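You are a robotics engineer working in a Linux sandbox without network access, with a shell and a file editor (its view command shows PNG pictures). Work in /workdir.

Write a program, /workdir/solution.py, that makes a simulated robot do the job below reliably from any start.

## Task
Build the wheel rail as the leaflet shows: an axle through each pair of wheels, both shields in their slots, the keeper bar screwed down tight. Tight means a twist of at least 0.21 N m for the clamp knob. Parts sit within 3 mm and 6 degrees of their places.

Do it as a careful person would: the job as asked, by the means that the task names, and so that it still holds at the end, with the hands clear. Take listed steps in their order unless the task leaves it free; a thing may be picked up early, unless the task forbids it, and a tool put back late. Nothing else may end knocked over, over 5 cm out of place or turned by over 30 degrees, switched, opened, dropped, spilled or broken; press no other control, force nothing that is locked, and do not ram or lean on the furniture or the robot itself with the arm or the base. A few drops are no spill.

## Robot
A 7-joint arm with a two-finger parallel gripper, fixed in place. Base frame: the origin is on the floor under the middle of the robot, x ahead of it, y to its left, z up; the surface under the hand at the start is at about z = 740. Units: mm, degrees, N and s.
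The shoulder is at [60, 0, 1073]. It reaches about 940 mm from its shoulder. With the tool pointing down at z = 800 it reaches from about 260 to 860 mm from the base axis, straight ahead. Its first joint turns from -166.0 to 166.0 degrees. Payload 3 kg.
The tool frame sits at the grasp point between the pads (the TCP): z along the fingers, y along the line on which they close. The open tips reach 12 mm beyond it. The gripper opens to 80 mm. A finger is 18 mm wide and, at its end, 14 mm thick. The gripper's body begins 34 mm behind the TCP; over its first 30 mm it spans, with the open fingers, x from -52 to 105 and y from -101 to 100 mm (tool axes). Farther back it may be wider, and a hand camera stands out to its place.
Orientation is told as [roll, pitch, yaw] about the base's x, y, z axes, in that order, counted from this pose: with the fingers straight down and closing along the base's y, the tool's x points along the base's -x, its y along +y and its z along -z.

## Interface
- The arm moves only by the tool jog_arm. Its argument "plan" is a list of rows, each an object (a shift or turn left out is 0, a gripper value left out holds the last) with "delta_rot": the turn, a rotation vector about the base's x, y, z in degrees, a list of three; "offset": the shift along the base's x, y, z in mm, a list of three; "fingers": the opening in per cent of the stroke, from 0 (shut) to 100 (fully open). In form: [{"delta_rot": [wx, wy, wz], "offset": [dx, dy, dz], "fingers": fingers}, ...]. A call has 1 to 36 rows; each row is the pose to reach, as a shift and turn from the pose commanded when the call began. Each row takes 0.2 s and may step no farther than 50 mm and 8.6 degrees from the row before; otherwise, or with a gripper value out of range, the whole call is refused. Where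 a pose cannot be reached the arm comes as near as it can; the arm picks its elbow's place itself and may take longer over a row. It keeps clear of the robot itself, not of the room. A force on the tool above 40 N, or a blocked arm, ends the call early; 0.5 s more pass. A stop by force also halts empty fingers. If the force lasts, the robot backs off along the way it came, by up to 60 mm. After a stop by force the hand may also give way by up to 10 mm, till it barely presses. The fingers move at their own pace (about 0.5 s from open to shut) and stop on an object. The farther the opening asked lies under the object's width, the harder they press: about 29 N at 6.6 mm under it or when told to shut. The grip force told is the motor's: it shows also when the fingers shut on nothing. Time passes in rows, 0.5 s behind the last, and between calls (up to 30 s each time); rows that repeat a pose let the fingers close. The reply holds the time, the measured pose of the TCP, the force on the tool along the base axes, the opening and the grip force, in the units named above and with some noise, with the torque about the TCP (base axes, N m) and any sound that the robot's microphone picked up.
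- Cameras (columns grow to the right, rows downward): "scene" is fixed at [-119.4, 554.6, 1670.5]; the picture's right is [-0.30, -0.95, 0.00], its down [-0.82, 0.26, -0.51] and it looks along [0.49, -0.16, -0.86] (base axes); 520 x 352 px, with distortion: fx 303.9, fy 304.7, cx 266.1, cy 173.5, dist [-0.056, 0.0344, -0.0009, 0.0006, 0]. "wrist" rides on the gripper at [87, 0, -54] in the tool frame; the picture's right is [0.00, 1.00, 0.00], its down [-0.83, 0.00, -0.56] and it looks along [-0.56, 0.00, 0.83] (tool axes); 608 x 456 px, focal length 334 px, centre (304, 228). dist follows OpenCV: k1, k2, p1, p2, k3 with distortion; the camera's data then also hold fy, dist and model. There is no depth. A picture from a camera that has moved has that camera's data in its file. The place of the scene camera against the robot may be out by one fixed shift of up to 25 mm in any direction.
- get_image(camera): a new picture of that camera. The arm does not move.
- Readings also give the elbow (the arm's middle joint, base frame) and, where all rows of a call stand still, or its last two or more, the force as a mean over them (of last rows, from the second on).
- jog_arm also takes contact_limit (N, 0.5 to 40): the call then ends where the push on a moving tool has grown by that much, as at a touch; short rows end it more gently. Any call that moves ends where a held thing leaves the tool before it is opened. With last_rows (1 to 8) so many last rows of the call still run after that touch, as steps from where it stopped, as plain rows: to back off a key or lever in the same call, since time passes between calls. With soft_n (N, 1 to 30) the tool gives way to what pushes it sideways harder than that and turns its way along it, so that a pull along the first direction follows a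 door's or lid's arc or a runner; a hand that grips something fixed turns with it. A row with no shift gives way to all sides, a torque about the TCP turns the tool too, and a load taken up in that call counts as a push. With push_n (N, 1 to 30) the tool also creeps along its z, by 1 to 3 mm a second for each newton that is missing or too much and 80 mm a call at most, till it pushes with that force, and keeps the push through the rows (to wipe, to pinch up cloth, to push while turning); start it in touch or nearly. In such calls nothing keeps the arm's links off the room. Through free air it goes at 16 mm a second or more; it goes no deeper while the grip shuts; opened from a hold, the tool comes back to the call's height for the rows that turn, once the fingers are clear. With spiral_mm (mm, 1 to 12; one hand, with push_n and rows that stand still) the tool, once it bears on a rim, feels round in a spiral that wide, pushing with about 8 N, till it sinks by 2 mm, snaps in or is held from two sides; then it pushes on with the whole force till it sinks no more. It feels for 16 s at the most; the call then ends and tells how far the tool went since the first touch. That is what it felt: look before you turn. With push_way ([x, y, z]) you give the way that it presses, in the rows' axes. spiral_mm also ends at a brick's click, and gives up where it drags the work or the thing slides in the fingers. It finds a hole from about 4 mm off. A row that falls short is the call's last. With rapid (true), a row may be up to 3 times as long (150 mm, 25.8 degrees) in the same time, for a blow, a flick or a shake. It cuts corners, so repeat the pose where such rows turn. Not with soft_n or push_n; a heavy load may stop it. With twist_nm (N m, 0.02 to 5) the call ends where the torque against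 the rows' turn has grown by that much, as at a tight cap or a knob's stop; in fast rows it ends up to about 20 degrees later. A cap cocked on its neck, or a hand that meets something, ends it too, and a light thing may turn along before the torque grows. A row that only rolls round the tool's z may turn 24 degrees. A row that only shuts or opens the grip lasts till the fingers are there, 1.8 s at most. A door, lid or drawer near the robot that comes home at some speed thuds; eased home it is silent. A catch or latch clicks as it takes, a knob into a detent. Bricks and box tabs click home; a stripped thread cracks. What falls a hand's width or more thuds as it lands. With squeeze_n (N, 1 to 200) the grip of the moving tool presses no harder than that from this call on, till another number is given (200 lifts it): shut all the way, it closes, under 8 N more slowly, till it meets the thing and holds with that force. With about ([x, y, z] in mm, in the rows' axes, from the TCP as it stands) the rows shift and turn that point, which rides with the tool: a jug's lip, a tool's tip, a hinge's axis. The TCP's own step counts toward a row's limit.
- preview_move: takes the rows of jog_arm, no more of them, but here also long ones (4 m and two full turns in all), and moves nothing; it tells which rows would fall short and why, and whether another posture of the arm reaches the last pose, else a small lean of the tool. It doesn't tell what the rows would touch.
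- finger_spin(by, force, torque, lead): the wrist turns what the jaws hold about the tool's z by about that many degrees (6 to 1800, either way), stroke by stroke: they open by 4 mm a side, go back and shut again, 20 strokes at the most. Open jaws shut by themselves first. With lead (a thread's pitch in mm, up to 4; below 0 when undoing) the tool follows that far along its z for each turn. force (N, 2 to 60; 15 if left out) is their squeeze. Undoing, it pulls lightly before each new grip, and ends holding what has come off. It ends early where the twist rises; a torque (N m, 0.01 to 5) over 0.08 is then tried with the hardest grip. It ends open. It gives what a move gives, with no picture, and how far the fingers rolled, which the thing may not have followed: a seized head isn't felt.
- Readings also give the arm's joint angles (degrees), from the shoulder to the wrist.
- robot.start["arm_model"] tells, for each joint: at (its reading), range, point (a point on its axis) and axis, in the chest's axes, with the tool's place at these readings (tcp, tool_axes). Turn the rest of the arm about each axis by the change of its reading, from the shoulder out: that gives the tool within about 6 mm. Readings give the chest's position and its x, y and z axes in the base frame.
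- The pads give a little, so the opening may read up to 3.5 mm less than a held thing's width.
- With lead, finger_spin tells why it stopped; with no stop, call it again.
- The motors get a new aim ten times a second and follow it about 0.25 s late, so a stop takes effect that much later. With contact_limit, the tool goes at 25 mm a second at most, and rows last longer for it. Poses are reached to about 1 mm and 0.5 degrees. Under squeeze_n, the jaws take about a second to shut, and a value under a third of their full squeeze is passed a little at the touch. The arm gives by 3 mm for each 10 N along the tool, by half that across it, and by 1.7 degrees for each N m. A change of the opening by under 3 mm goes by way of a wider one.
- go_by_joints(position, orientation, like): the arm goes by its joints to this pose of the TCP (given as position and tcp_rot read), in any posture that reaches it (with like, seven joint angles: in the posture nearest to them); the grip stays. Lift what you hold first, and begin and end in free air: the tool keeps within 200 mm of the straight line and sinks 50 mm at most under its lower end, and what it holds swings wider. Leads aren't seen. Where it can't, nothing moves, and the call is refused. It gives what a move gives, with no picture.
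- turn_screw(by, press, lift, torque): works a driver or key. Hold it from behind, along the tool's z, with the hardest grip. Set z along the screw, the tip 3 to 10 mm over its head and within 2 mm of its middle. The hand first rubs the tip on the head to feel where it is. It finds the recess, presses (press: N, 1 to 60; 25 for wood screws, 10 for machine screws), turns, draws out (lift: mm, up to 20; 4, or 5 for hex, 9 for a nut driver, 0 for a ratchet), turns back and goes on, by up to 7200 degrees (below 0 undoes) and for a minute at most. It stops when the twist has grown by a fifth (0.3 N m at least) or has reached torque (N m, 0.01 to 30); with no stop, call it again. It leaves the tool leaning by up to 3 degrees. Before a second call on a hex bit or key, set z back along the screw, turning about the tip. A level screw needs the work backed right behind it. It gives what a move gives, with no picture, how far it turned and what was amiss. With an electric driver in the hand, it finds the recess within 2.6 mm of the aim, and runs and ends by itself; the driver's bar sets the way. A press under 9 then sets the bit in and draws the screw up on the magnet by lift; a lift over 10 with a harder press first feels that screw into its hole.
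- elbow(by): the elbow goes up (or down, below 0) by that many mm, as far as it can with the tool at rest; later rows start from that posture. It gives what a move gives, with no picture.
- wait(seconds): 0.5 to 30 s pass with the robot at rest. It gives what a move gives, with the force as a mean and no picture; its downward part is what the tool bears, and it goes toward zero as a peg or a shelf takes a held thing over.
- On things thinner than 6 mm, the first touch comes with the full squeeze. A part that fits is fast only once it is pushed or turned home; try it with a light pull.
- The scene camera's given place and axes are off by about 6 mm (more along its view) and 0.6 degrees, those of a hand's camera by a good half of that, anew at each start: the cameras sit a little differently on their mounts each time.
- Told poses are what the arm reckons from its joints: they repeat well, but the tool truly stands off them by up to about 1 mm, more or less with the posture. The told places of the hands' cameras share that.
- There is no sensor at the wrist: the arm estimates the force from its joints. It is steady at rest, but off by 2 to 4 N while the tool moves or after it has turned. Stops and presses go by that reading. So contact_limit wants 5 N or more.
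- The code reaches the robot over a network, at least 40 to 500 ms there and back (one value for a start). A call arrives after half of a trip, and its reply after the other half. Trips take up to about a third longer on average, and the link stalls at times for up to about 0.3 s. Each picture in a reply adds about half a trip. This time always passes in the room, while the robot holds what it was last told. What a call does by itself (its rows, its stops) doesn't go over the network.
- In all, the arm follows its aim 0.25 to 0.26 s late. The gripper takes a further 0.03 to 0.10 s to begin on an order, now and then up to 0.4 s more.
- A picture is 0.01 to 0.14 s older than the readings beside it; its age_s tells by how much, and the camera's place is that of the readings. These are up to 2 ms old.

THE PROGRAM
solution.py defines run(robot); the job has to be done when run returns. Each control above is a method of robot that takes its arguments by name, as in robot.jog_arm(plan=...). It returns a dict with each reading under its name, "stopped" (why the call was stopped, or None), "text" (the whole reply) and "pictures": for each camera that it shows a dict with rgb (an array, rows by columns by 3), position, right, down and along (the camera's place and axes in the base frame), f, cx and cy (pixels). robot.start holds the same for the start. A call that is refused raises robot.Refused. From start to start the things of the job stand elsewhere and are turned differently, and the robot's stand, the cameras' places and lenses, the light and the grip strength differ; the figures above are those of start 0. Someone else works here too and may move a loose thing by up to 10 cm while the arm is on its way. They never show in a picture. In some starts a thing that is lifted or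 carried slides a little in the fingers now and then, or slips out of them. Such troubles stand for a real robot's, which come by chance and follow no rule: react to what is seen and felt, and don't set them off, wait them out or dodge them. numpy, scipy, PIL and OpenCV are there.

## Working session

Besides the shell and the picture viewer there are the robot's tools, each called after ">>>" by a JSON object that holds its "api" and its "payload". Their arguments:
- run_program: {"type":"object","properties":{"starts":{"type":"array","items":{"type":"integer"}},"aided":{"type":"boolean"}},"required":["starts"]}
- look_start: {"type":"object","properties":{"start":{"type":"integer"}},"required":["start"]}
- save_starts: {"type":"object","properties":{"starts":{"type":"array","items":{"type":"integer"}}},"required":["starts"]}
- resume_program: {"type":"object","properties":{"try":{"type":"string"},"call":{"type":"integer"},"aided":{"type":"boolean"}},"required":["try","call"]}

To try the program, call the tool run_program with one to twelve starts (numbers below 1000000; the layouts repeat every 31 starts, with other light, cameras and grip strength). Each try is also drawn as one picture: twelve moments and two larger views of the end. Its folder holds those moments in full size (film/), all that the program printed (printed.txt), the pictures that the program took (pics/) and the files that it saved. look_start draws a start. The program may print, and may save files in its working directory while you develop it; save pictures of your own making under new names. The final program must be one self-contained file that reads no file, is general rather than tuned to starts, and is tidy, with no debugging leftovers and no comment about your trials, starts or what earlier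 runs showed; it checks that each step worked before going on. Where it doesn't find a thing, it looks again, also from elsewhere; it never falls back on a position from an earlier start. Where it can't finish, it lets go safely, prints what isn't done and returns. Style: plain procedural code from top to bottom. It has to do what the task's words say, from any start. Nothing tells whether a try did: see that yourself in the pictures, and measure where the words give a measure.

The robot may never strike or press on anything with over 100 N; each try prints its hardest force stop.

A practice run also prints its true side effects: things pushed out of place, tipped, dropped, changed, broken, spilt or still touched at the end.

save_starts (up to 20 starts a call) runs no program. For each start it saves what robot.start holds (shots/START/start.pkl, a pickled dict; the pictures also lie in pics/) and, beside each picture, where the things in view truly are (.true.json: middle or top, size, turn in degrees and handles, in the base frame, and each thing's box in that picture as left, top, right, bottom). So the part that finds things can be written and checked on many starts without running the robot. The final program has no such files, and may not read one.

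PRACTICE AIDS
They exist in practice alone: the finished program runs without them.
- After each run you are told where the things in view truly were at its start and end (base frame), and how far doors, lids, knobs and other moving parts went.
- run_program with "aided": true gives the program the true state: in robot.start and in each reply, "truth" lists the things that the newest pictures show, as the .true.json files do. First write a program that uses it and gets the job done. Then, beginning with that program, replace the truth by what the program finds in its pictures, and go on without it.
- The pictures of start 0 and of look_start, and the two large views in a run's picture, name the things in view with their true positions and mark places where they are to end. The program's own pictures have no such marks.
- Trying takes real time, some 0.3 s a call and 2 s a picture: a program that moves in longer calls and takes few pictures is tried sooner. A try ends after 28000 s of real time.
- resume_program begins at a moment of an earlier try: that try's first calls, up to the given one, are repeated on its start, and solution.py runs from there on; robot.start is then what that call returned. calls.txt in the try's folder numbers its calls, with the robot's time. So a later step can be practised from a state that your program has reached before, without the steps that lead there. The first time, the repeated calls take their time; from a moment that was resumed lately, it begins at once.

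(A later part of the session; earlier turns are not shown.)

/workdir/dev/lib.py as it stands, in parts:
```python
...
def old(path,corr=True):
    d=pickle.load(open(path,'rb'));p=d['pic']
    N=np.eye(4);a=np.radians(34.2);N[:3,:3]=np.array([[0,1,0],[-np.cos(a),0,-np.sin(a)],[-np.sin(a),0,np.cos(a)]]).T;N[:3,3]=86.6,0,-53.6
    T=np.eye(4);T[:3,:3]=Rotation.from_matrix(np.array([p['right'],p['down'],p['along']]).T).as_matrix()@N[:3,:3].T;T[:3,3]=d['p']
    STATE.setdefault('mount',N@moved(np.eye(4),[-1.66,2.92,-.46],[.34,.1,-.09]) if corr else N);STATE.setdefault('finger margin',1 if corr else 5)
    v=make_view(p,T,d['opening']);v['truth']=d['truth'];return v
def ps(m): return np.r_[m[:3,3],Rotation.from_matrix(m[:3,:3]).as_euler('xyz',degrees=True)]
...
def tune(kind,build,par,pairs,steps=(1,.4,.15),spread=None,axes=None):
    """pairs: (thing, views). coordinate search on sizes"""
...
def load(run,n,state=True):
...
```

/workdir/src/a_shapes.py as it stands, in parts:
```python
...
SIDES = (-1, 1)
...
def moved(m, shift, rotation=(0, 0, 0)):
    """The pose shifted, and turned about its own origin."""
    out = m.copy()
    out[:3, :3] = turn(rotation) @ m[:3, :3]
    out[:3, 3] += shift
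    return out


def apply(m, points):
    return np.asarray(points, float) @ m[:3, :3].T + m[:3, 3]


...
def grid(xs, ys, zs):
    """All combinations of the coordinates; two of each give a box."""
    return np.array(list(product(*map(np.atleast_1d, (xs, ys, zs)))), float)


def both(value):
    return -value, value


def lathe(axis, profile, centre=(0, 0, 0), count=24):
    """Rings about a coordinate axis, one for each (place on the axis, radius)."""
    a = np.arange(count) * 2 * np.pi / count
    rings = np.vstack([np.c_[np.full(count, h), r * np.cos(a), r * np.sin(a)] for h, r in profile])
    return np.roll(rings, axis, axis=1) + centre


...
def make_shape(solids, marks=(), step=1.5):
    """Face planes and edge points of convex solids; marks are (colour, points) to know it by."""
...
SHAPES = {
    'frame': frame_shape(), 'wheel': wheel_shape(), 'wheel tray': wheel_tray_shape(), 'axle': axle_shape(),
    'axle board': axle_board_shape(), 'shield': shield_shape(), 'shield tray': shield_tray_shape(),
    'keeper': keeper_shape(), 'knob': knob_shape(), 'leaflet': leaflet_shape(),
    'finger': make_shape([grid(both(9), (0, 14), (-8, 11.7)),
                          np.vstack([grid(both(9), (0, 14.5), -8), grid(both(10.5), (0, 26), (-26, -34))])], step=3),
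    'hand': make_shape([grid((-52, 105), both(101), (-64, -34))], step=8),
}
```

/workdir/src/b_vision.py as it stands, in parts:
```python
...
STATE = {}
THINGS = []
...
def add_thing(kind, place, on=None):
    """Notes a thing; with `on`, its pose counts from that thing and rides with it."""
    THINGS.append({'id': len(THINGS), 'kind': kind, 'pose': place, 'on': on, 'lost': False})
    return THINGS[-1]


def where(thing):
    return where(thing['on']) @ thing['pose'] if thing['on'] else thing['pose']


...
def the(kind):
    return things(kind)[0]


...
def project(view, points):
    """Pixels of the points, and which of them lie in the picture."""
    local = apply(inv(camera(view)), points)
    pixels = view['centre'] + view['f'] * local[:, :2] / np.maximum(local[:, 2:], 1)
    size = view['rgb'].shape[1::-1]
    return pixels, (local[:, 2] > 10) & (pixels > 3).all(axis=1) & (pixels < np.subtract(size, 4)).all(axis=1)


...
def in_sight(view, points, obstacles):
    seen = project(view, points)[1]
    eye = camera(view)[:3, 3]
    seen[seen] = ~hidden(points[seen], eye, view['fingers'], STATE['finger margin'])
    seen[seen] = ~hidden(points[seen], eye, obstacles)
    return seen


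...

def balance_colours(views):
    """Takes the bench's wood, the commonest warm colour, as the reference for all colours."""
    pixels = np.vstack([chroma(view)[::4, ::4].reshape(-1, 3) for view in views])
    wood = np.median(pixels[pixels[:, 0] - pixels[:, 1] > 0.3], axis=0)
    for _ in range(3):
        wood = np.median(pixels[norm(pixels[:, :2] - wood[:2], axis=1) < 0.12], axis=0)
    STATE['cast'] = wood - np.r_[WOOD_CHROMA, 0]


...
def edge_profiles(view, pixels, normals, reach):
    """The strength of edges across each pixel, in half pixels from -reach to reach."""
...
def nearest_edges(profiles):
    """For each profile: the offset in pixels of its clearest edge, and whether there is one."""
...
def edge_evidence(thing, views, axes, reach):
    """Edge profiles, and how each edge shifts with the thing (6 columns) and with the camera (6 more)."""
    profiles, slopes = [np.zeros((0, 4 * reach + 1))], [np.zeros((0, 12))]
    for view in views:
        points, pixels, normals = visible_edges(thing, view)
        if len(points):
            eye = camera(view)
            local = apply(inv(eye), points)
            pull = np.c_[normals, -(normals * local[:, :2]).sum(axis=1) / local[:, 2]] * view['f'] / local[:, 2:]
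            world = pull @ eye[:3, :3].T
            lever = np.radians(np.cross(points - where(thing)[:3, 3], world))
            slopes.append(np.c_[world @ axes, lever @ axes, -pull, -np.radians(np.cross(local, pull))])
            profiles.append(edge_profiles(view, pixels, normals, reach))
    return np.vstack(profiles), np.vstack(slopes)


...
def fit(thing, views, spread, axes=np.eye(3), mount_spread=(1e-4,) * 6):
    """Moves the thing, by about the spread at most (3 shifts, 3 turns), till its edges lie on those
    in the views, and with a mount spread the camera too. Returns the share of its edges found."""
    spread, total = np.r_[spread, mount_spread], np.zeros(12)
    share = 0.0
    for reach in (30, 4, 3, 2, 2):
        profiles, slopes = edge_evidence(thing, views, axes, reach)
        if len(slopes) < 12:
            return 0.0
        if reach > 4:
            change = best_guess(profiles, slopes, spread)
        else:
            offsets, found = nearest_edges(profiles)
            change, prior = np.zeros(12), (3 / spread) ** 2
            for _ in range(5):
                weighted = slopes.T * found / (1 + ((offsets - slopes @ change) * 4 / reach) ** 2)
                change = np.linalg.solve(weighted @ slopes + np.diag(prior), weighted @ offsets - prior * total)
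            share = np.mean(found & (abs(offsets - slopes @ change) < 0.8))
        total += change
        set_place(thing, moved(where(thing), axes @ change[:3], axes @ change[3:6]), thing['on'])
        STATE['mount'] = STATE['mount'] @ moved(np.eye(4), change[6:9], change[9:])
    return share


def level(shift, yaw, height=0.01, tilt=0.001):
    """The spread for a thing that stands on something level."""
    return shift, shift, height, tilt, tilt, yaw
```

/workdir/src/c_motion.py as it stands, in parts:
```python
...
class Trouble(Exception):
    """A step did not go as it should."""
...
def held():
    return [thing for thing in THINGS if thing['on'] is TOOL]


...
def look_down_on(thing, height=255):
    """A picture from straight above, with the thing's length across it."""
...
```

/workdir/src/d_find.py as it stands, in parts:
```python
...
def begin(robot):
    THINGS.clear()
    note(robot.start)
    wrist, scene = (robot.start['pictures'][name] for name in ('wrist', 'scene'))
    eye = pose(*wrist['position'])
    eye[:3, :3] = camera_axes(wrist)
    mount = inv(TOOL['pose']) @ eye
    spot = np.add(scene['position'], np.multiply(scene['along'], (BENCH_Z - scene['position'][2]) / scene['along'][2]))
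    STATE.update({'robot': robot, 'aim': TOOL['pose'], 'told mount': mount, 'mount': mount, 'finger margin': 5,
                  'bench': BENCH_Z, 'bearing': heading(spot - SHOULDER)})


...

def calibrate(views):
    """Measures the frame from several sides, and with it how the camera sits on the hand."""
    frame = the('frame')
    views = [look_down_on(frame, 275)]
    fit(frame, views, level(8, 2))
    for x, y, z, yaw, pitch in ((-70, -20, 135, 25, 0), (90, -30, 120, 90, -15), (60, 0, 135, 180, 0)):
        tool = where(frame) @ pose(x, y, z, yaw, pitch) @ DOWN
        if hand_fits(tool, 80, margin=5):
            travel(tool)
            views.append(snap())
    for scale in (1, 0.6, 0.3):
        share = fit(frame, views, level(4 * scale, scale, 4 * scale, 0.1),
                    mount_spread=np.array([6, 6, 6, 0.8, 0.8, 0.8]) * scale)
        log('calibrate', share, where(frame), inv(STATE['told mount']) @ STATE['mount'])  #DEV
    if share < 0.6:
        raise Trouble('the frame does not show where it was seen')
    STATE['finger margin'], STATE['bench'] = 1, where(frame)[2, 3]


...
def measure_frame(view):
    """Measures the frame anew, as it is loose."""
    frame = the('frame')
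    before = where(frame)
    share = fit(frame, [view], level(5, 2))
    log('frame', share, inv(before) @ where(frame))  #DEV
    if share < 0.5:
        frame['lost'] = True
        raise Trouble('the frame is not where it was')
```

View /workdir/view/a.png

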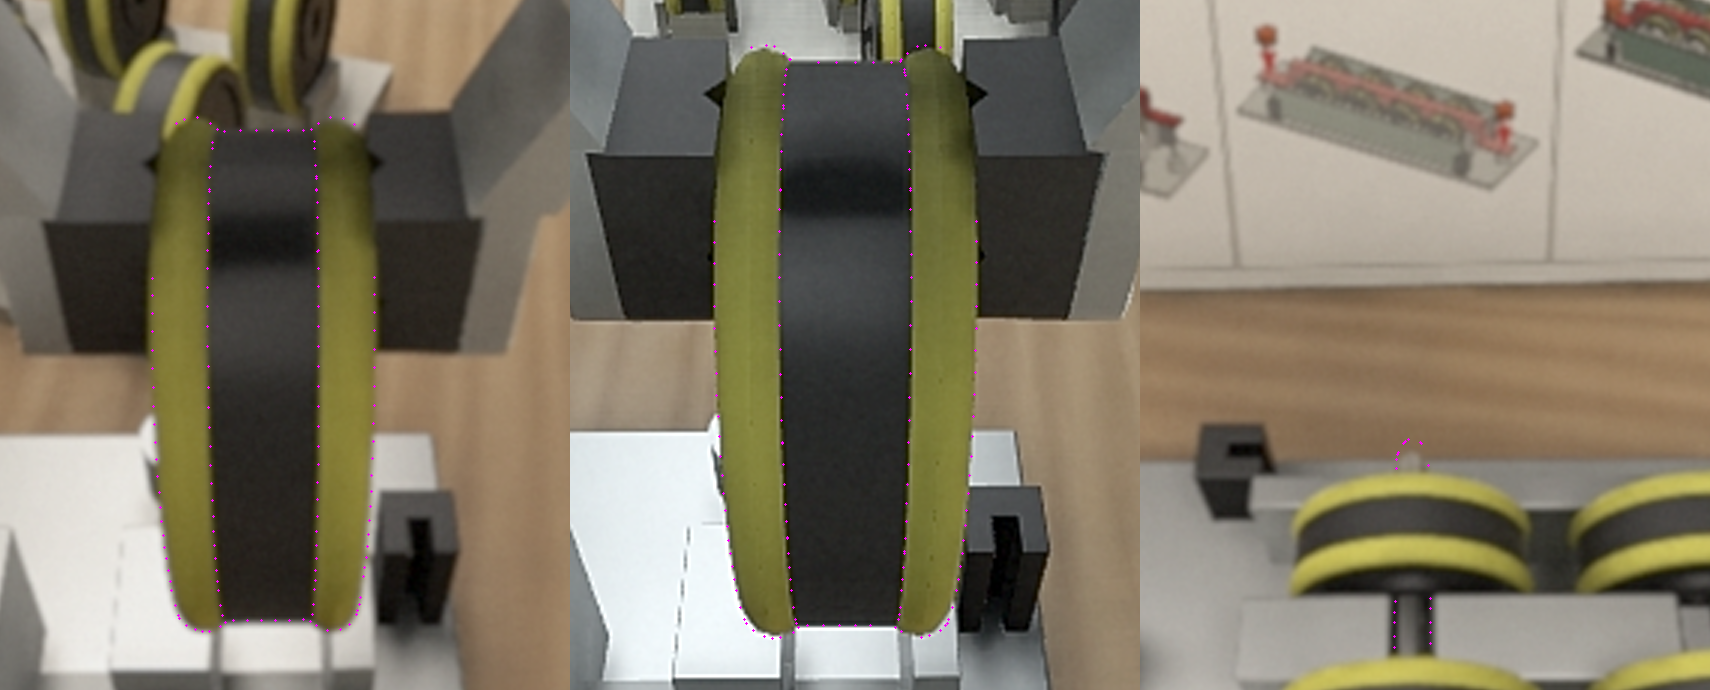

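```bash
cd /workdir && cat > dev/t.py <<'E'
exec(open('dev/lib.py').read())
import collections
C=collections.Counter()
for s in range(31):
    for c in ('scene','wrist'):
        for t in json.load(open(f'shots/{s}/pics/000_{c}.true.json'))['things']: C[t['name'],tuple(t['size'])]+=1
    j=json.load(open(f'shots/{s}/pics/000_wrist.json'));C[str({k:v for k,v in j.items() if k in('f','cx','cy','dist','fy')})]+=1
print(C)
def pads(g,x=8.6,y0=.1,y1=9.7,y2=14.7,z0=-6.05,z1=9.05):
    return [grid(both(x),(g/2+y0,g/2+y1),(z0,z1))*[1,s,1] for s in SIDES]+[grid(both(x-.15),(g/2+y1,g/2+y2),(z0+.15,z1-.15))*[1,s,1] for s in SIDES]
def wheel(a,ra,rt,rc,f,rf):
    return [lathe(1,((a*s,ra),(6.2*s,rc-.1),(7.5*s,rc),(8.8*s,rc-.4),(f*s-.3*s,rc-1.1),(f*s,rf)),count=48) for s in SIDES]+[lathe(1,((-a,rt),(a,rt)),count=48)]
for s in (0,19):
    for n in (6,10,11,12,14):
        v=load(f'013_start{s}',n);load(f'013_start{s}',max(n,10));v['fingers']=[]
        SHAPES['pads']=make_shape(pads(pickle.load(open(f'runs/013_start{s}/v{n:03d}.pkl','rb'))['opening']))
        t=add_thing('pads',v['tool']);print(s,n,fit(t,[v],(3,3,3,.001,.001,.001)),ps(inv(v['tool'])@where(t)))
    v=load(f'013_start{s}',11);w=held()[0]
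    tune('wheel',wheel,dict(a=4.9,ra=26.8,rt=26.6,rc=27.9,f=10,rf=25.2),[(w,[v])],(.3,.2,.1),(.5,.5,.01,.01,.01,.01))
E
python dev/t.py; grep -B6 -A3 -m1 gripped runs/013_start{0,19}/log.txt | cut -c1-200
```

```text
Counter({('rail wheel', (56.0, 56.0, 20.0)): 494, ('steel axle', (8.0, 8.0, 92.0)): 248, ('side shield', (284.0, 4.0, 46.0)): 124, ('wheel rail frame', (390.0, 124.0, 49.0)): 62, ('keeper bar', (384.0, 22.0, 38.0)): 62, "{'f': 333.8, 'cx': 304.0, 'cy': 228.0}": 31, ('clamp knob', (29.0, 25.0, 23.0)): 2})
0 6 0.5395348837209303 [-0.11  0.11  0.57 -0.   -0.    0.  ]
0 10 0.48292682926829267 [-1.    0.16  1.12  0.   -0.   -0.  ]
0 11 0.5 [-1.32  0.2   1.35  0.   -0.   -0.  ]
0 12 0.46078431372549017 [-1.01  0.13  1.15  0.   -0.    0.  ]
0 14 0.5197368421052632 [-1.49  0.18  1.61  0.   -0.   -0.  ]
wheel {'a': 5.0, 'ra': 26.5, 'rt': 26.6, 'rc': 27.9, 'f': 10, 'rf': 25.0}
   [   0.23    0.22   21.72 -180.     -0.   -180.  ] 0.72
19 6 0.5622119815668203 [-0.12 -0.05 -0.35 -0.   -0.    0.  ]
19 10 0.5924170616113744 [-0.48 -0.06 -0.09 -0.   -0.    0.  ]
19 11 0.5375 [-0.44 -0.06 -0.14 -0.   -0.    0.  ]
19 12 0.580952380952381 [-0.53 -0.05 -0.04 -0.   -0.    0.  ]
19 14 0.5093167701863354 [-0.44 -0.06 -0.15 -0.   -0.    0.  ]
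wheel {'a': 5.3, 'ra': 26.5, 'rt': 26.6, 'rc': 27.6, 'f': 10.2, 'rf': 25.7}
   [  -0.14   -0.02   22.06 -180.     -0.   -180.  ] 0.76
runs/013_start0/log.txt-45     . 14  [98.2 562.6 882.5] [-0.03 -0.09 0.50] [0.14 -0.04 0.14] [-0.4, -0.6, 4.2] -0.43 34.10 0.10 [72, 19, 13, 124, -7, 37, -28] 
runs/013_start0/log.txt-45   pic 10
runs/013_start0/log.txt-45 part wheel 0.91 1.00 [0.82 -0.21 -0.02 0.00 -0.00 0.12]
runs/013_start0/log.txt-47     . 3  [98.2 561.6 823.0] [-0.25 -0.28 -0.28] [0.14 -0.04 0.02] [1.5, -0.5, 3.0] -0.40 34.10 0.00 [75, 26, 10, 124, -9, 30, -27] 
runs/013_start0/log.txt-50     . 6 {'contact_limit': 9} [98.9 561.9 801.0] [0.45 0.02 -0.28] [0.14 -0.04 0.02] [-1.4, 1.1, -0.1] -0.14 34.10 0.00 [75, 29, 9, 123, -10, 27, -26] 
runs/013_start0/log.txt-51     . 2  [99.0 561.9 801.2] [0.42 0.02 0.00] [0.10 -0.03 0.02] [-1.5, 0.8, -0.5] -0.11 19.80 28.70 [75, 29, 9, 123, -10, 27, -26] 
runs/013_start0/log.txt:51 gripped wheel 19.80 [-0.20 0.40 -0.28] [563.2 86.1 801.3 33.3 0.00 -0.00]
runs/013_start0/log.txt-53     . 4  [98.6 562.0 821.4] [-0.11 0.11 0.20] [0.07 -0.02 0.01] [-2.1, -0.6, -0.5] -0.04 19.80 28.80 [75, 26, 10, 124, -9, 29, -26] 
runs/013_start0/log.txt-56     . 13  [411.8 557.8 881.8] [-0.19 -0.17 -0.20] [0.02 -0.34 -0.08] [-1.2, -0.4, -0.8] -0.09 19.80 28.70 [49, 32, 9, 102, -7, 45, -77] 
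runs/013_start0/log.txt-56   pic 11
--
runs/013_start19/log.txt-35     . 13  [264.0 637.6 881.5] [-0.28 0.27 -0.50] [-0.00 -0.00 -0.21] [2.0, 5.4, -0.5] -0.22 33.70 0.10 [56, 35, 17, 99, -13, 47, -60] 
runs/013_start19/log.txt-35   pic 10
runs/013_start19/log.txt-35 part wheel 0.96 1.00 [2.19 -1.08 0.04 0.00 -0.00 0.02]
runs/013_start19/log.txt-36     . 3  [265.0 635.1 823.4] [-0.29 -0.01 0.06] [-0.00 -0.00 -0.23] [2.1, 3.7, -0.6] -0.35 33.70 0.10 [57, 40, 16, 99, -15, 42, -58] 
runs/013_start19/log.txt-38     . 6 {'contact_limit': 9} [265.2 635.2 801.4] [-0.09 0.09 0.06] [-0.00 -0.00 0.07] [-0.3, 1.1, 0.4] 0.15 33.70 0.20 [57, 43, 15, 98, -16, 40, -58] 
runs/013_start19/log.txt-39     . 2  [265.4 635.0 801.4] [0.14 -0.13 0.04] [-0.00 -0.00 0.25] [0.1, 0.7, 0.8] 0.28 19.70 20.00 [57, 43, 15, 98, -16, 40, -58] 
runs/013_start19/log.txt:39 gripped wheel 19.70 [0.13 0.02 0.06] [667.5 72.1 801.3 68.6 0.00 -0.00]
runs/013_start19/log.txt-40     . 4  [265.7 635.0 821.1] [0.40 -0.09 -0.27] [-0.00 -0.00 0.17] [-0.6, 1.2, -1.4] 0.31 19.70 20.60 [57, 41, 16, 98, -16, 42, -59] 
runs/013_start19/log.txt-43     . 11  [455.0 500.1 881.8] [0.11 0.01 -0.20] [-0.18 -0.07 -0.20] [-1.0, 0.3, -0.7] 0.28 19.70 20.00 [39, 29, 13, 107, -9, 44, -75] 
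runs/013_start19/log.txt-43   pic 11
```

```bash
cd /workdir && cat > dev/t.py <<'E'
exec(open('dev/lib.py').read())
from scipy.optimize import least_squares
# edges of a pad as explicit segments, linear in sizes
def segs(p,g):
    x,y0,y1,y2,z0,z1,y3=p
    E=[((x,y1,z0),(x,y3,z1)),((x,y2,z0+1),(x,y2,z1)),((x,y0,z1),(x,y2,z1)),((x,y0,z0),(x,y1-1,z0)),((-x,y0,z0),(-x,y1-1,z0))]
    E=np.array(E)+[0,g/2,0];E=np.vstack([E,E*[1,-1,1]]);t=np.linspace(.12,.88,10)
    return (E[:,:1]+(E[:,1:]-E[:,:1])*t[:,None]).reshape(-1,3),np.repeat(E[:,1]-E[:,0],10,0)
D=[]
STATE['mount'],F=pickle.load(open('dev/m2.pkl','rb'))
for g in (80,40,20,8): D.append((0,STATE['mount'],old(f'runs/007_start2/g{g}.pkl'),pickle.load(open(f'runs/007_start2/g{g}.pkl','rb'))['opening']))
for i,(s,ns) in enumerate(((0,(2,5,10,13,12)),(19,(2,5,10,13,12)),(9,(2,5,10,11)))):
    for n in ns:
        v=load(f'013_start{s}',n);g=STATE['opening'];load(f'013_start{s}',10);D.append((i+1,STATE['mount'],v,g))
X=np.r_[8.6,.1,9.5,14.5,-6,9,9.5,np.zeros(12)]
def pr(d,X):
    i,M,v,g=d;P,T=segs(X[:7],g);STATE['mount']=M;v['tool']=np.eye(4);P=P+X[7+3*i:10+3*i];q=project(v,P)[0];t=project(v,P+T*.01)[0]-q;t/=norm(t,axis=1)[:,None];return q,t[:,::-1]*[1,-1]
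for reach in (4,3,2,2):
    obs=[]
    for d in D:
        q,n=pr(d,X);o,k=nearest_edges(edge_profiles(d[2],q,n,reach));obs.append((d,q+n*o[:,None],n,k))
    s=least_squares(lambda X:np.concatenate([((pr(d,X)[0]-q)*n).sum(1)*k for d,q,n,k in obs]+[X[7:].reshape(4,3).sum(0)*3,[X[1]-.1]]),X,loss='cauchy',f_scale=reach/4);X=s.x
print(X[:7],X[7:].reshape(4,3),np.median(abs(s.fun)))
print(np.median(s.fun[:-4].reshape(len(D),10,10),2))
THINGS.clear()
E
python dev/t.py
```

```text
[ 8.82  0.1   9.34 14.17 -6.21  8.73  9.29] [[ 0.39 -0.06  0.09]
 [-0.02  0.14  0.66]
 [ 0.29 -0.08 -0.52]
 [ 0.53 -0.12 -0.23]] 0.25429971538569085
[[ 0.12  0.15  0.71  0.05 -0.02 -0.31  0.25 -0.11 -0.02 -0.1 ]
 [ 0.03 -0.28 -0.08 -0.17  0.19 -0.2   0.2  -0.03  0.05 -0.08]
 [-0.26 -0.62  0.01 -0.21  0.04  0.19  0.35  0.09  0.06 -0.05]
 [ 0.23  0.3   0.01 -0.17  0.18 -0.4  -0.14 -0.1   0.1  -0.16]
 [-0.03  0.82  0.57  0.   -0.32  0.14 -1.32 -0.18  0.01 -0.2 ]
 [-0.04  0.85  0.16  0.03 -0.04 -0.09 -1.28 -0.58  0.    0.05]
 [-0.2  -0.27  0.75 -0.25 -0.09  0.36 -0.22 -0.78 -0.23  0.55]
 [ 0.06  0.09  0.79 -0.19 -0.09  0.28 -0.57 -0.79 -0.27  0.6 ]
 [ 0.05 -0.16  0.57 -0.34  0.07 -0.11  0.19 -0.66  0.    0.49]
 [-0.08 -0.12  0.11  0.89  0.45  0.42 -0.01  0.36  0.43  0.29]
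 [-0.08 -0.2   0.19  0.88  0.54  0.16 -0.21  0.37  0.33  0.41]
 [ 0.3  -0.23 -0.13  0.39  0.1   0.2  -0.21  0.4   0.33  0.38]
 [ 0.4  -0.21 -0.13  0.38  0.37 -0.03 -0.49  0.59  0.31 -0.12]
 [ 0.44 -0.15 -0.25  0.32  0.17 -0.13 -0.2   0.47  0.22  0.18]
 [ 0.02 -0.15 -0.02  0.78  0.43  0.24 -0.1   0.68  0.56  0.51]
 [ 0.02 -0.26 -0.05  0.76  0.46  0.   -0.44  0.66  0.63  0.52]
 [ 0.32 -0.21 -0.17  0.5   0.16  0.27 -0.07  0.52  0.05  0.28]
 [ 0.    0.   -0.18  0.26  0.02  0.    0.    0.7  -0.16  0.05]]
```

```bash
cd /workdir && cat > dev/ed.py <<'E'
def sub(f,*pairs):
    import glob
    f=glob.glob(f'/workdir/src/{f}_*.py')[0];s=open(f).read()
    for a,b in zip(pairs[::2],pairs[1::2]):
        if isinstance(a,tuple):
            i=s.index(a[0]);j=s.index(a[1],i+1) if a[1] else len(s);s=s[:i]+b+s[j:]
        else:
            assert s.count(a)==1,(s.count(a),a);s=s.replace(a,b)
    open(f,'w').write(s)
E
python - <<'E'
exec(open('dev/ed.py').read())
sub('a',"""    'hand': make""","""    'open pads': make_shape([grid(both(8.8), ys, (-6.2, 8.75)) * [1, s, 1]
                             for ys in ((40.1, 49.3), (49.32, 54.2)) for s in SIDES]),
    'hand': make""")
sub('b',"""            slopes.append(np.c_[world @ axes, lever @ axes, -pull, -np.radians(np.cross(local, pull))])
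""","""            in_tool = -world @ view['tool'][:3, :3]
            tool_lever = np.radians(np.cross(apply(inv(view['tool']), points), in_tool))
            slopes.append(np.c_[world @ axes, lever @ axes, in_tool, tool_lever])
""","STATE['mount'] = STATE['mount'] @ moved(np.eye(4), change[6:9], change[9:])","STATE['mount'] = moved(np.eye(4), change[6:9], change[9:]) @ STATE['mount']",
"view['fingers'], STATE['finger margin'])","view['fingers'], 0.6)")
sub('d'," 'finger margin': 5,\n                 ","\n                 ",
('def calibrate','    for x, y, z, yaw'),'''def place_camera(views):
    """Measures the camera's place on the hand by the pads of the open fingers."""
    views = [dict(view, tool=np.eye(4), fingers=[]) for view in views]
    for spread in (9, 4, 1.5):
        pads = {'kind': 'open pads', 'pose': np.eye(4), 'on': None}
        share = fit(pads, views, (0.6 * spread, 0.6 * spread, spread, 0.001, 0.001, 0.1 * spread), STATE['mount'][:3, :3])
        STATE['mount'] = inv(pads['pose']) @ STATE['mount']
        log('pads', share, inv(STATE['told mount']) @ STATE['mount'])  #DEV


def aim_camera():
    """Measures the frame from several sides, and with it how the camera is turned on the hand."""
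    frame = the('frame')
    views = [look_down_on(frame, 275)]
    fit(frame, views, level(8, 2))
''',
("    for scale in (1, 0.6, 0.3):","        log('calibrate'"),'''    for scale in (1, 0.4):
        share = fit(frame, views, level(3 * scale, scale, 2 * scale, 0.03),
                    mount_spread=np.array([0.2, 0.2, 0.2, 1, 1, 1]) * scale)
''',"    if share < 0.6:\n        raise Trouble('the frame does not","    if share < 0.45:\n        raise Trouble('the frame does not",
"STATE['finger margin'], STATE['bench'] = 1, where","STATE['bench'] = where",
"    balance_colours(views)\n","    balance_colours(views)\n    place_camera(views)\n","    calibrate(views)\n","    aim_camera()\n",
"    if share < 0.5:\n        frame","    if share < 0.45:\n        frame")
E
cat > dev/t.py <<'E'
exec(open('dev/lib.py').read())
for s in (0,9,13,19):
    V=[load(f'013_start{s}',n) for n in range(1,10)];fr=the('frame');THINGS.clear();STATE['mount']=STATE['told mount']
    place_camera(V[:5]);THINGS.append(fr)
    it=iter(V[6:]);look_down_on=lambda *a:V[5];travel=lambda *a:0;snap=lambda:next(it)
    aim_camera()
    for v in V[5:]: b=where(fr);measure_frame(v);fr['pose']=b
log=lambda *a:0
THINGS.clear();V=[load(f'013_start0',n) for n in range(1,6)];place_camera(V);M=STATE['mount'];r=np.random.default_rng(1)
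for i in range(14):
    e=r.normal(size=6)*[3,3,6,.4,.4,.4];STATE['mount']=M@moved(np.eye(4),e[:3],e[3:]);place_camera(V);print(e,(STATE['mount']@inv(M))[:3,3])
E
python dev/t.py
```

```text
pads 0.44 [-1.61  2.25 -4.37  0.   -0.    0.3 ]
pads 0.44 [-1.61  2.24 -4.39  0.   -0.    0.3 ]
pads 0.44 [-1.62  2.24 -4.39  0.    0.    0.3 ]
calibrate 0.69 [472.12 480.82 739.16   0.    -0.   -40.45] [-1.28  2.49 -4.48  0.19 -0.09  0.42]
calibrate 0.68 [472.12 480.82 739.14   0.01  -0.01 -40.45] [-1.26  2.47 -4.47  0.19 -0.1   0.42]
frame 0.76 [0.02 0.06 0.   0.   0.   0.05]
frame 0.71 [-0.03 -0.03 -0.    0.   -0.   -0.03]
frame 0.59 [ 0.05 -0.    0.   -0.   -0.   -0.02]
frame 0.69 [-0.04 -0.04 -0.    0.   -0.    0.03]
pads 0.36 [-0.8  -2.06  0.4   0.    0.   -0.72]
pads 0.38 [-0.42 -1.83  0.15  0.    0.   -0.4 ]
pads 0.39 [-0.39 -1.88  0.13  0.    0.   -0.35]
calibrate 0.49 [691.09 -13.58 743.37   0.01   0.01 -93.08] [ 0.99 -2.67  1.04 -0.68  0.02  0.83]
calibrate 0.51 [691.09 -13.73 743.76   0.01   0.01 -93.18] [ 1.04 -2.57  1.06 -0.65  0.07  0.92]
frame 0.67 [ 0.52  0.02  0.    0.   -0.   -0.15]
frame 0.55 [-2.56 -0.13 -0.   -0.    0.    0.07]
frame 0.63 [ 0.49 -3.51  0.    0.   -0.   -0.22]
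frame 0.58 [ 1.38  0.11  0.   -0.    0.   -0.01]
pads 0.51 [ 3.91 -1.87 -3.16 -0.   -0.    0.13]
pads 0.5 [ 3.93 -1.87 -3.17 -0.   -0.    0.14]
pads 0.51 [ 3.93 -1.87 -3.17 -0.   -0.    0.14]
calibrate 0.72 [588.65 418.67 739.02   0.    -0.   -48.67] [ 4.31 -1.2  -3.56  0.43 -0.19  0.09]
calibrate 0.72 [588.65 418.67 739.01   0.01  -0.   -48.67] [ 4.34 -1.22 -3.56  0.42 -0.19  0.09]
frame 0.79 [ 0.09 -0.04 -0.    0.    0.   -0.  ]
frame 0.73 [ 0.02 -0.   -0.    0.   -0.   -0.03]
frame 0.62 [-0.   -0.03  0.    0.    0.    0.02]
frame 0.71 [-0.11  0.02 -0.    0.    0.    0.  ]
pads 0.57 [-0.66  2.06  7.84 -0.   -0.   -0.02]
pads 0.57 [-0.66  2.07  7.85 -0.   -0.   -0.02]
pads 0.57 [-0.66  2.07  7.85 -0.   -0.   -0.02]
calibrate 0.83 [507.01 417.05 740.31   0.01   0.01 -46.24] [-0.5   2.06  7.75 -0.01 -0.07  0.1 ]
calibrate 0.83 [507.01 417.05 740.33   0.01   0.01 -46.24] [-0.5   2.07  7.74 -0.01 -0.07  0.1 ]
frame 0.85 [ 0.15 -0.04 -0.   -0.    0.    0.04]
frame 0.86 [-0.43 -0.01 -0.    0.   -0.   -0.03]
frame 0.85 [ 0.11  0.04  0.    0.    0.   -0.01]
frame 0.87 [-0.09 -0.08  0.    0.    0.    0.  ]
[ 1.04  2.46  1.98 -0.52  0.36  0.18] [-0.06 -0.14  0.01]
[-1.61  1.74  2.19  0.12  0.01  0.22] [-0.02 -0.    0.02]
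[-2.21 -0.49 -2.89  0.24  0.02 -0.12] [-0.02  0.    0.03]
[-2.35 -0.77  0.05 -0.11  0.52  0.4 ] [ 4.62 -2.48 -3.16]
[-8.13 -5.67 -1.05 -0.17  0.09  0.09] [ 4.69 -2.39 -3.34]
[ 6.35 -3.34 -2.27  0.82  0.26  0.27] [ 4.64  2.1  -3.36]
[-1.54 -4.94  1.    0.04 -0.49 -0.27] [-0.05  0.24  0.05]
[-0.22 -2.83 -0.59  0.04  0.01 -0.2 ] [0. 0. 0.]
[ 1.78  2.67  1.93 -0.33  0.29 -0.2 ] [-0.02 -0.09 -0.01]
[ 2.64 -3.22  5.49 -0.01 -0.5  -0.13] [-0.06  0.24  0.05]
[ 0.16  0.82 -5.89 -0.44  0.08 -0.19] [ 4.8  -2.47 -3.5 ]
[ 0.71  2.28 -9.89  0.1   0.49 -0.12] [ 4.64  2.   -3.32]
[-2.43  2.26  1.52  0.36 -0.14 -0.59] [-0.    0.07  0.03]
[-0.33 -1.34  4.65  0.08 -0.65 -0.48] [-0.08  0.3   0.09]
```

```bash
cd /workdir && wc -l src/*.py && cat src/a_shapes.py
```

```text
  224 src/a_shapes.py
  294 src/b_vision.py
  180 src/c_motion.py
  119 src/d_find.py
  303 src/e_work.py
   20 src/z_dev.py
 1140 total
"""Builds the wheel rail: wheels, axles, shields, keeper bar and clamp knobs, in that order.

Every thing is a set of convex solids. They serve to measure it by its edges in the wrist
camera's pictures, to tell what hides what, and to keep the hand clear of it.
Units are mm, degrees and N; poses are 4 x 4 matrices.
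"""
from itertools import product

import cv2
import numpy as np
from numpy.linalg import inv, norm
from scipy.ndimage import maximum_filter1d
from scipy.spatial import ConvexHull
from scipy.spatial.transform import Rotation

BENCH_Z = 740.0
SIDES = (-1, 1)
UP = np.array([0.0, 0.0, 1.0])


# ---------------------------------------------------------------- poses

def pose(x=0.0, y=0.0, z=0.0, yaw=0.0, pitch=0.0, roll=0.0):
    m = np.eye(4)
    m[:3, :3] = Rotation.from_euler('xyz', [roll, pitch, yaw], degrees=True).as_matrix()
    m[:3, 3] = x, y, z
    return m


def turn(vector):
    return Rotation.from_rotvec(vector, degrees=True).as_matrix()


def turn_between(a, b):
    """The rotation vector that takes pose a to pose b."""
    return Rotation.from_matrix(b[:3, :3] @ a[:3, :3].T).as_rotvec(degrees=True)


def moved(m, shift, rotation=(0, 0, 0)):
    """The pose shifted, and turned about its own origin."""
    out = m.copy()
    out[:3, :3] = turn(rotation) @ m[:3, :3]
    out[:3, 3] += shift
    return out


def apply(m, points):
    return np.asarray(points, float) @ m[:3, :3].T + m[:3, 3]


def heading(vector):
    return np.degrees(np.arctan2(vector[1], vector[0]))


def wrap(angle, period=360):
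    return (angle + period / 2) % period - period / 2


# ---------------------------------------------------------------- shapes

def grid(xs, ys, zs):
    """All combinations of the coordinates; two of each give a box."""
    return np.array(list(product(*map(np.atleast_1d, (xs, ys, zs)))), float)


def both(value):
    return -value, value


def lathe(axis, profile, centre=(0, 0, 0), count=24):
    """Rings about a coordinate axis, one for each (place on the axis, radius)."""
    a = np.arange(count) * 2 * np.pi / count
    rings = np.vstack([np.c_[np.full(count, h), r * np.cos(a), r * np.sin(a)] for h, r in profile])
    return np.roll(rings, axis, axis=1) + centre


def border(xs, ys, z, step=45):
    """Points along the sides of a level rectangle."""
    along = [np.linspace(a, b, int((b - a) / step) + 2) for a, b in (xs, ys)]
    return np.vstack([grid(along[0], ys, z), grid(xs, along[1][1:-1], z)])


def depth_outside(shape, points):
    """How far each point lies outside the shape (below 0: inside)."""
    sides = points @ shape['planes'][:, :3].T + shape['planes'][:, 3]
    return np.maximum.reduceat(sides, shape['firsts'], axis=1).min(axis=1)


def make_shape(solids, marks=(), step=1.5):
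    """Face planes and edge points of convex solids; marks are (colour, points) to know it by."""
    planes, edges = [], []
    for corners in solids:
        hull = ConvexHull(corners)
        planes.append(np.unique(hull.equations.round(5), axis=0))
        for face, k in product(range(len(hull.simplices)), range(3)):
            other = hull.neighbors[face, k]
            left, right = hull.equations[[face, other], :3]
            if other > face and left @ right < 0.9999:
                a, b = corners[hull.simplices[face, [k - 1, k - 2]]]
                length = norm(b - a)
                count = max(1, int(length / step))
                points = a + np.outer((np.arange(count) + 0.5) / count, b - a)
                edges.append(np.c_[points, np.tile(np.r_[(b - a) / length, left, right], (count, 1))])
    corners = np.vstack(solids)
    shape = {'planes': np.vstack(planes), 'firsts': np.cumsum([0] + [len(p) for p in planes[:-1]]),
             'low': corners.min(axis=0), 'high': corners.max(axis=0), 'marks': marks}
    edges = np.vstack(edges).reshape(-1, 4, 3)
    point, _, left, right = edges.transpose(1, 0, 2)
    in_the_open = np.minimum(depth_outside(shape, point + 0.1 * left), depth_outside(shape, point + 0.1 * right))
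    on_a_flat = depth_outside(shape, point + 0.3 * (left + right)) > 0
    shape['edges'] = edges[(in_the_open > 0) | ~on_a_flat & (depth_outside(shape, point) > -0.05)]
    return shape


def board_marks(xs, ys, z):
    inner, outer = np.array([8, -8]), np.array([-10, 10])
    return [('grey', border(xs + inner, ys + inner, z)), ('wood', border(xs + outer, ys + outer, z))]


STATIONS = (-96, -32, 32, 96)
STUD_X = 178


def frame_shape():
    solids = [grid(both(195), both(61.5), (0, 12))]
    ends = [(-134, -134)] + [(x + s * 4.2, x + s * 5.3) for x in STATIONS for s in SIDES] + [(134, 134)]
    for ys in (both(8.9), (30.7, 38.4), (-38.4, -30.7)):
        solids.append(grid(both(134), ys, (12, 40.4)))
        for (low_a, top_a), (low_b, top_b) in zip(ends[::2], ends[1::2]):
            solids.append(np.vstack([grid((low_a, low_b), ys, 40.4), grid((top_a, top_b), ys, 49)]))
    post = (((134, 143.2), (42.8, 47.9)), ((134, 143.2), (53.25, 58.4)), ((143.2, 150.8), (42.8, 58.4)))
    solids += [grid(xs, ys, (12, 40.4)) * mirror for xs, ys in post for mirror in grid(SIDES, SIDES, 1)]
    for x in both(STUD_X):
        solids += [lathe(2, ((12, 11), (28.7, 11)), (x, 0, 0)), lathe(2, ((28.7, 2.9), (44.5, 2.9)), (x, 0, 0))]
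    posts = grid((-147, -142, -137, 137, 142, 147), (-55, -46, 46, 55), 36)
    return make_shape(solids, board_marks(both(195), both(61.5), 12.1) + [('black', posts)])


def wheel_shape():
    rim = np.array([(4.9, 26.8), (6.2, 27.8), (7.5, 27.9), (8.8, 27.5), (9.7, 26.8), (10, 25.2)])
    solids = [lathe(1, rim * [s, 1], count=48) for s in SIDES] + [lathe(1, ((-4.9, 26.6), (4.9, 26.6)), count=48)]
    return make_shape(solids, [('yellow', lathe(1, ((-7.5, 28), (7.5, 28))))])


WHEEL_SLOTS = grid(both(44), (-93, -31, 31, 93), 39.3)


def wheel_tray_shape():
    solids = [grid(both(85), both(120), (0, 8))]
    for slot, s in product(WHEEL_SLOTS * [1, 1, 0], SIDES):
        solids.append(grid(both(15), (10.7 * s, 14.7 * s), (8, 20)) + slot)
        solids.append(np.vstack([grid((3 * s, 21 * s), both(10), 8), grid(21 * s, both(10), 18.5)]) + slot)
    rims = np.vstack([grid(both(10), both(7), 26) + slot for slot in WHEEL_SLOTS])
    return make_shape(solids, board_marks(both(85), both(120), 8.1) + [('yellow', rims)])


AXLE_SLOTS = grid((-66, -22, 22, 66), 0, 26.3)


def axle_shape():
    return make_shape([lathe(0, ((-46, 2.2), (-42, 4), (42, 4), (46, 2.2)))], step=0.8)


def axle_board_shape():
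    solids = [grid(both(90), (-170, 70), (0, 8.3))] + [grid(both(85), (26 * s, 34 * s), (8.3, 22.4)) for s in SIDES]
    for x, mirror in product(AXLE_SLOTS[:, 0], grid(SIDES, SIDES, 1)):
        solids.append(grid((4.5, 8.3), (26, 34), (22.4, 27)) * mirror + [x, 0, 0])
    return make_shape(solids, board_marks(both(90), (-170, 70), 8.4) + [
        ('plain', grid((-65, 0, 65), (-145, -80), 8.4)), ('busy', grid(AXLE_SLOTS[:, 0], (-35, 0, 35), 26))])


SHIELD_SLOTS = grid(0, both(21), 28.3)


def shield_shape():
    along = np.linspace(-136, 136, 18)
    faces = np.vstack([grid(along, 0, 23.1), grid(along, both(2.1), (0, 15))])
    return make_shape([grid(both(141.7), both(1.9), both(23))], [('green', faces)])


def shield_tray_shape():
    solids = [grid(both(200), (-35, 81), (0, 5.2))]
    for y, mirror in product(SHIELD_SLOTS[:, 1], grid(SIDES, SIDES, 1)):
        solids.append(grid((90, 109.5), (2.6, 9.6), (5.2, 21.2)) * mirror + [0, y, 0])
    shields = grid(np.linspace(-130, 130, 8), SHIELD_SLOTS[:, 1], 45)
    return make_shape(solids, board_marks(both(200), (-35, 81), 5.3) + [('green', shields)])


def keeper_shape():
    solids = [grid(both(144), both(7.7), (21.8, 37.7))]
    for s in SIDES:
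        solids += [grid((136 * s, 146.5 * s), both(7.7), (0, 30)), grid((146.5 * s, 192 * s), both(10.9), (0, 4.5)),
                   lathe(2, ((3, 3.7), (4.65, 3.7)), (STUD_X * s, 0, 0))]
    top = np.vstack([grid(np.linspace(-140, 140, 15), both(3), 37.8), grid((-187, -163, 163, 187), both(6), 4.6)])
    return make_shape(solids, [('red', top)])


def knob_shape():
    outline = ((14.6, 0.4), (13.9, 1.9), (11.2, 4.6))
    lobe = np.vstack([grid(x, both(y), (10.4, 23.1)) for x, y in outline])
    solids = [apply(pose(yaw=yaw), lobe) for yaw in range(0, 360, 60)]
    solids += [lathe(2, ((10.4, 12.1), (23.1, 12.1))), lathe(2, ((0, 7.8), (10.4, 7.8)))]
    return make_shape(solids, [('orange', lathe(2, ((23.2, 4), (23.2, 9)), count=6))], step=0.8)


def leaflet_shape():
    """The leaflet on its stand, from the middle of its lower edge."""
    along = np.linspace(-208, 208, 12)
    return make_shape([np.vstack([grid(both(216), 0, (0, 4)), grid(both(216), 180, (0, 272))])], [
        ('grey', grid(along, 8, 16)), ('grey', grid(along, 56, 88)),
        ('wood', grid(along, -8, 0)), ('wood', grid(both(226), (0, 10, 20), 0))], step=4)


SHAPES = {
    'frame': frame_shape(), 'wheel': wheel_shape(), 'wheel tray': wheel_tray_shape(), 'axle': axle_shape(),
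    'axle board': axle_board_shape(), 'shield': shield_shape(), 'shield tray': shield_tray_shape(),
    'keeper': keeper_shape(), 'knob': knob_shape(), 'leaflet': leaflet_shape(),
    'finger': make_shape([grid(both(9), (0, 14), (-8, 11.7)),
                          np.vstack([grid(both(9), (0, 14.5), -8), grid(both(10.5), (0, 26), (-26, -34))])], step=3),
    'open pads': make_shape([grid(both(8.8), ys, (-6.2, 8.75)) * [1, s, 1]
                             for ys in ((40.1, 49.3), (49.32, 54.2)) for s in SIDES]),
    'hand': make_shape([grid((-52, 105), both(101), (-64, -34))], step=8),
}
```

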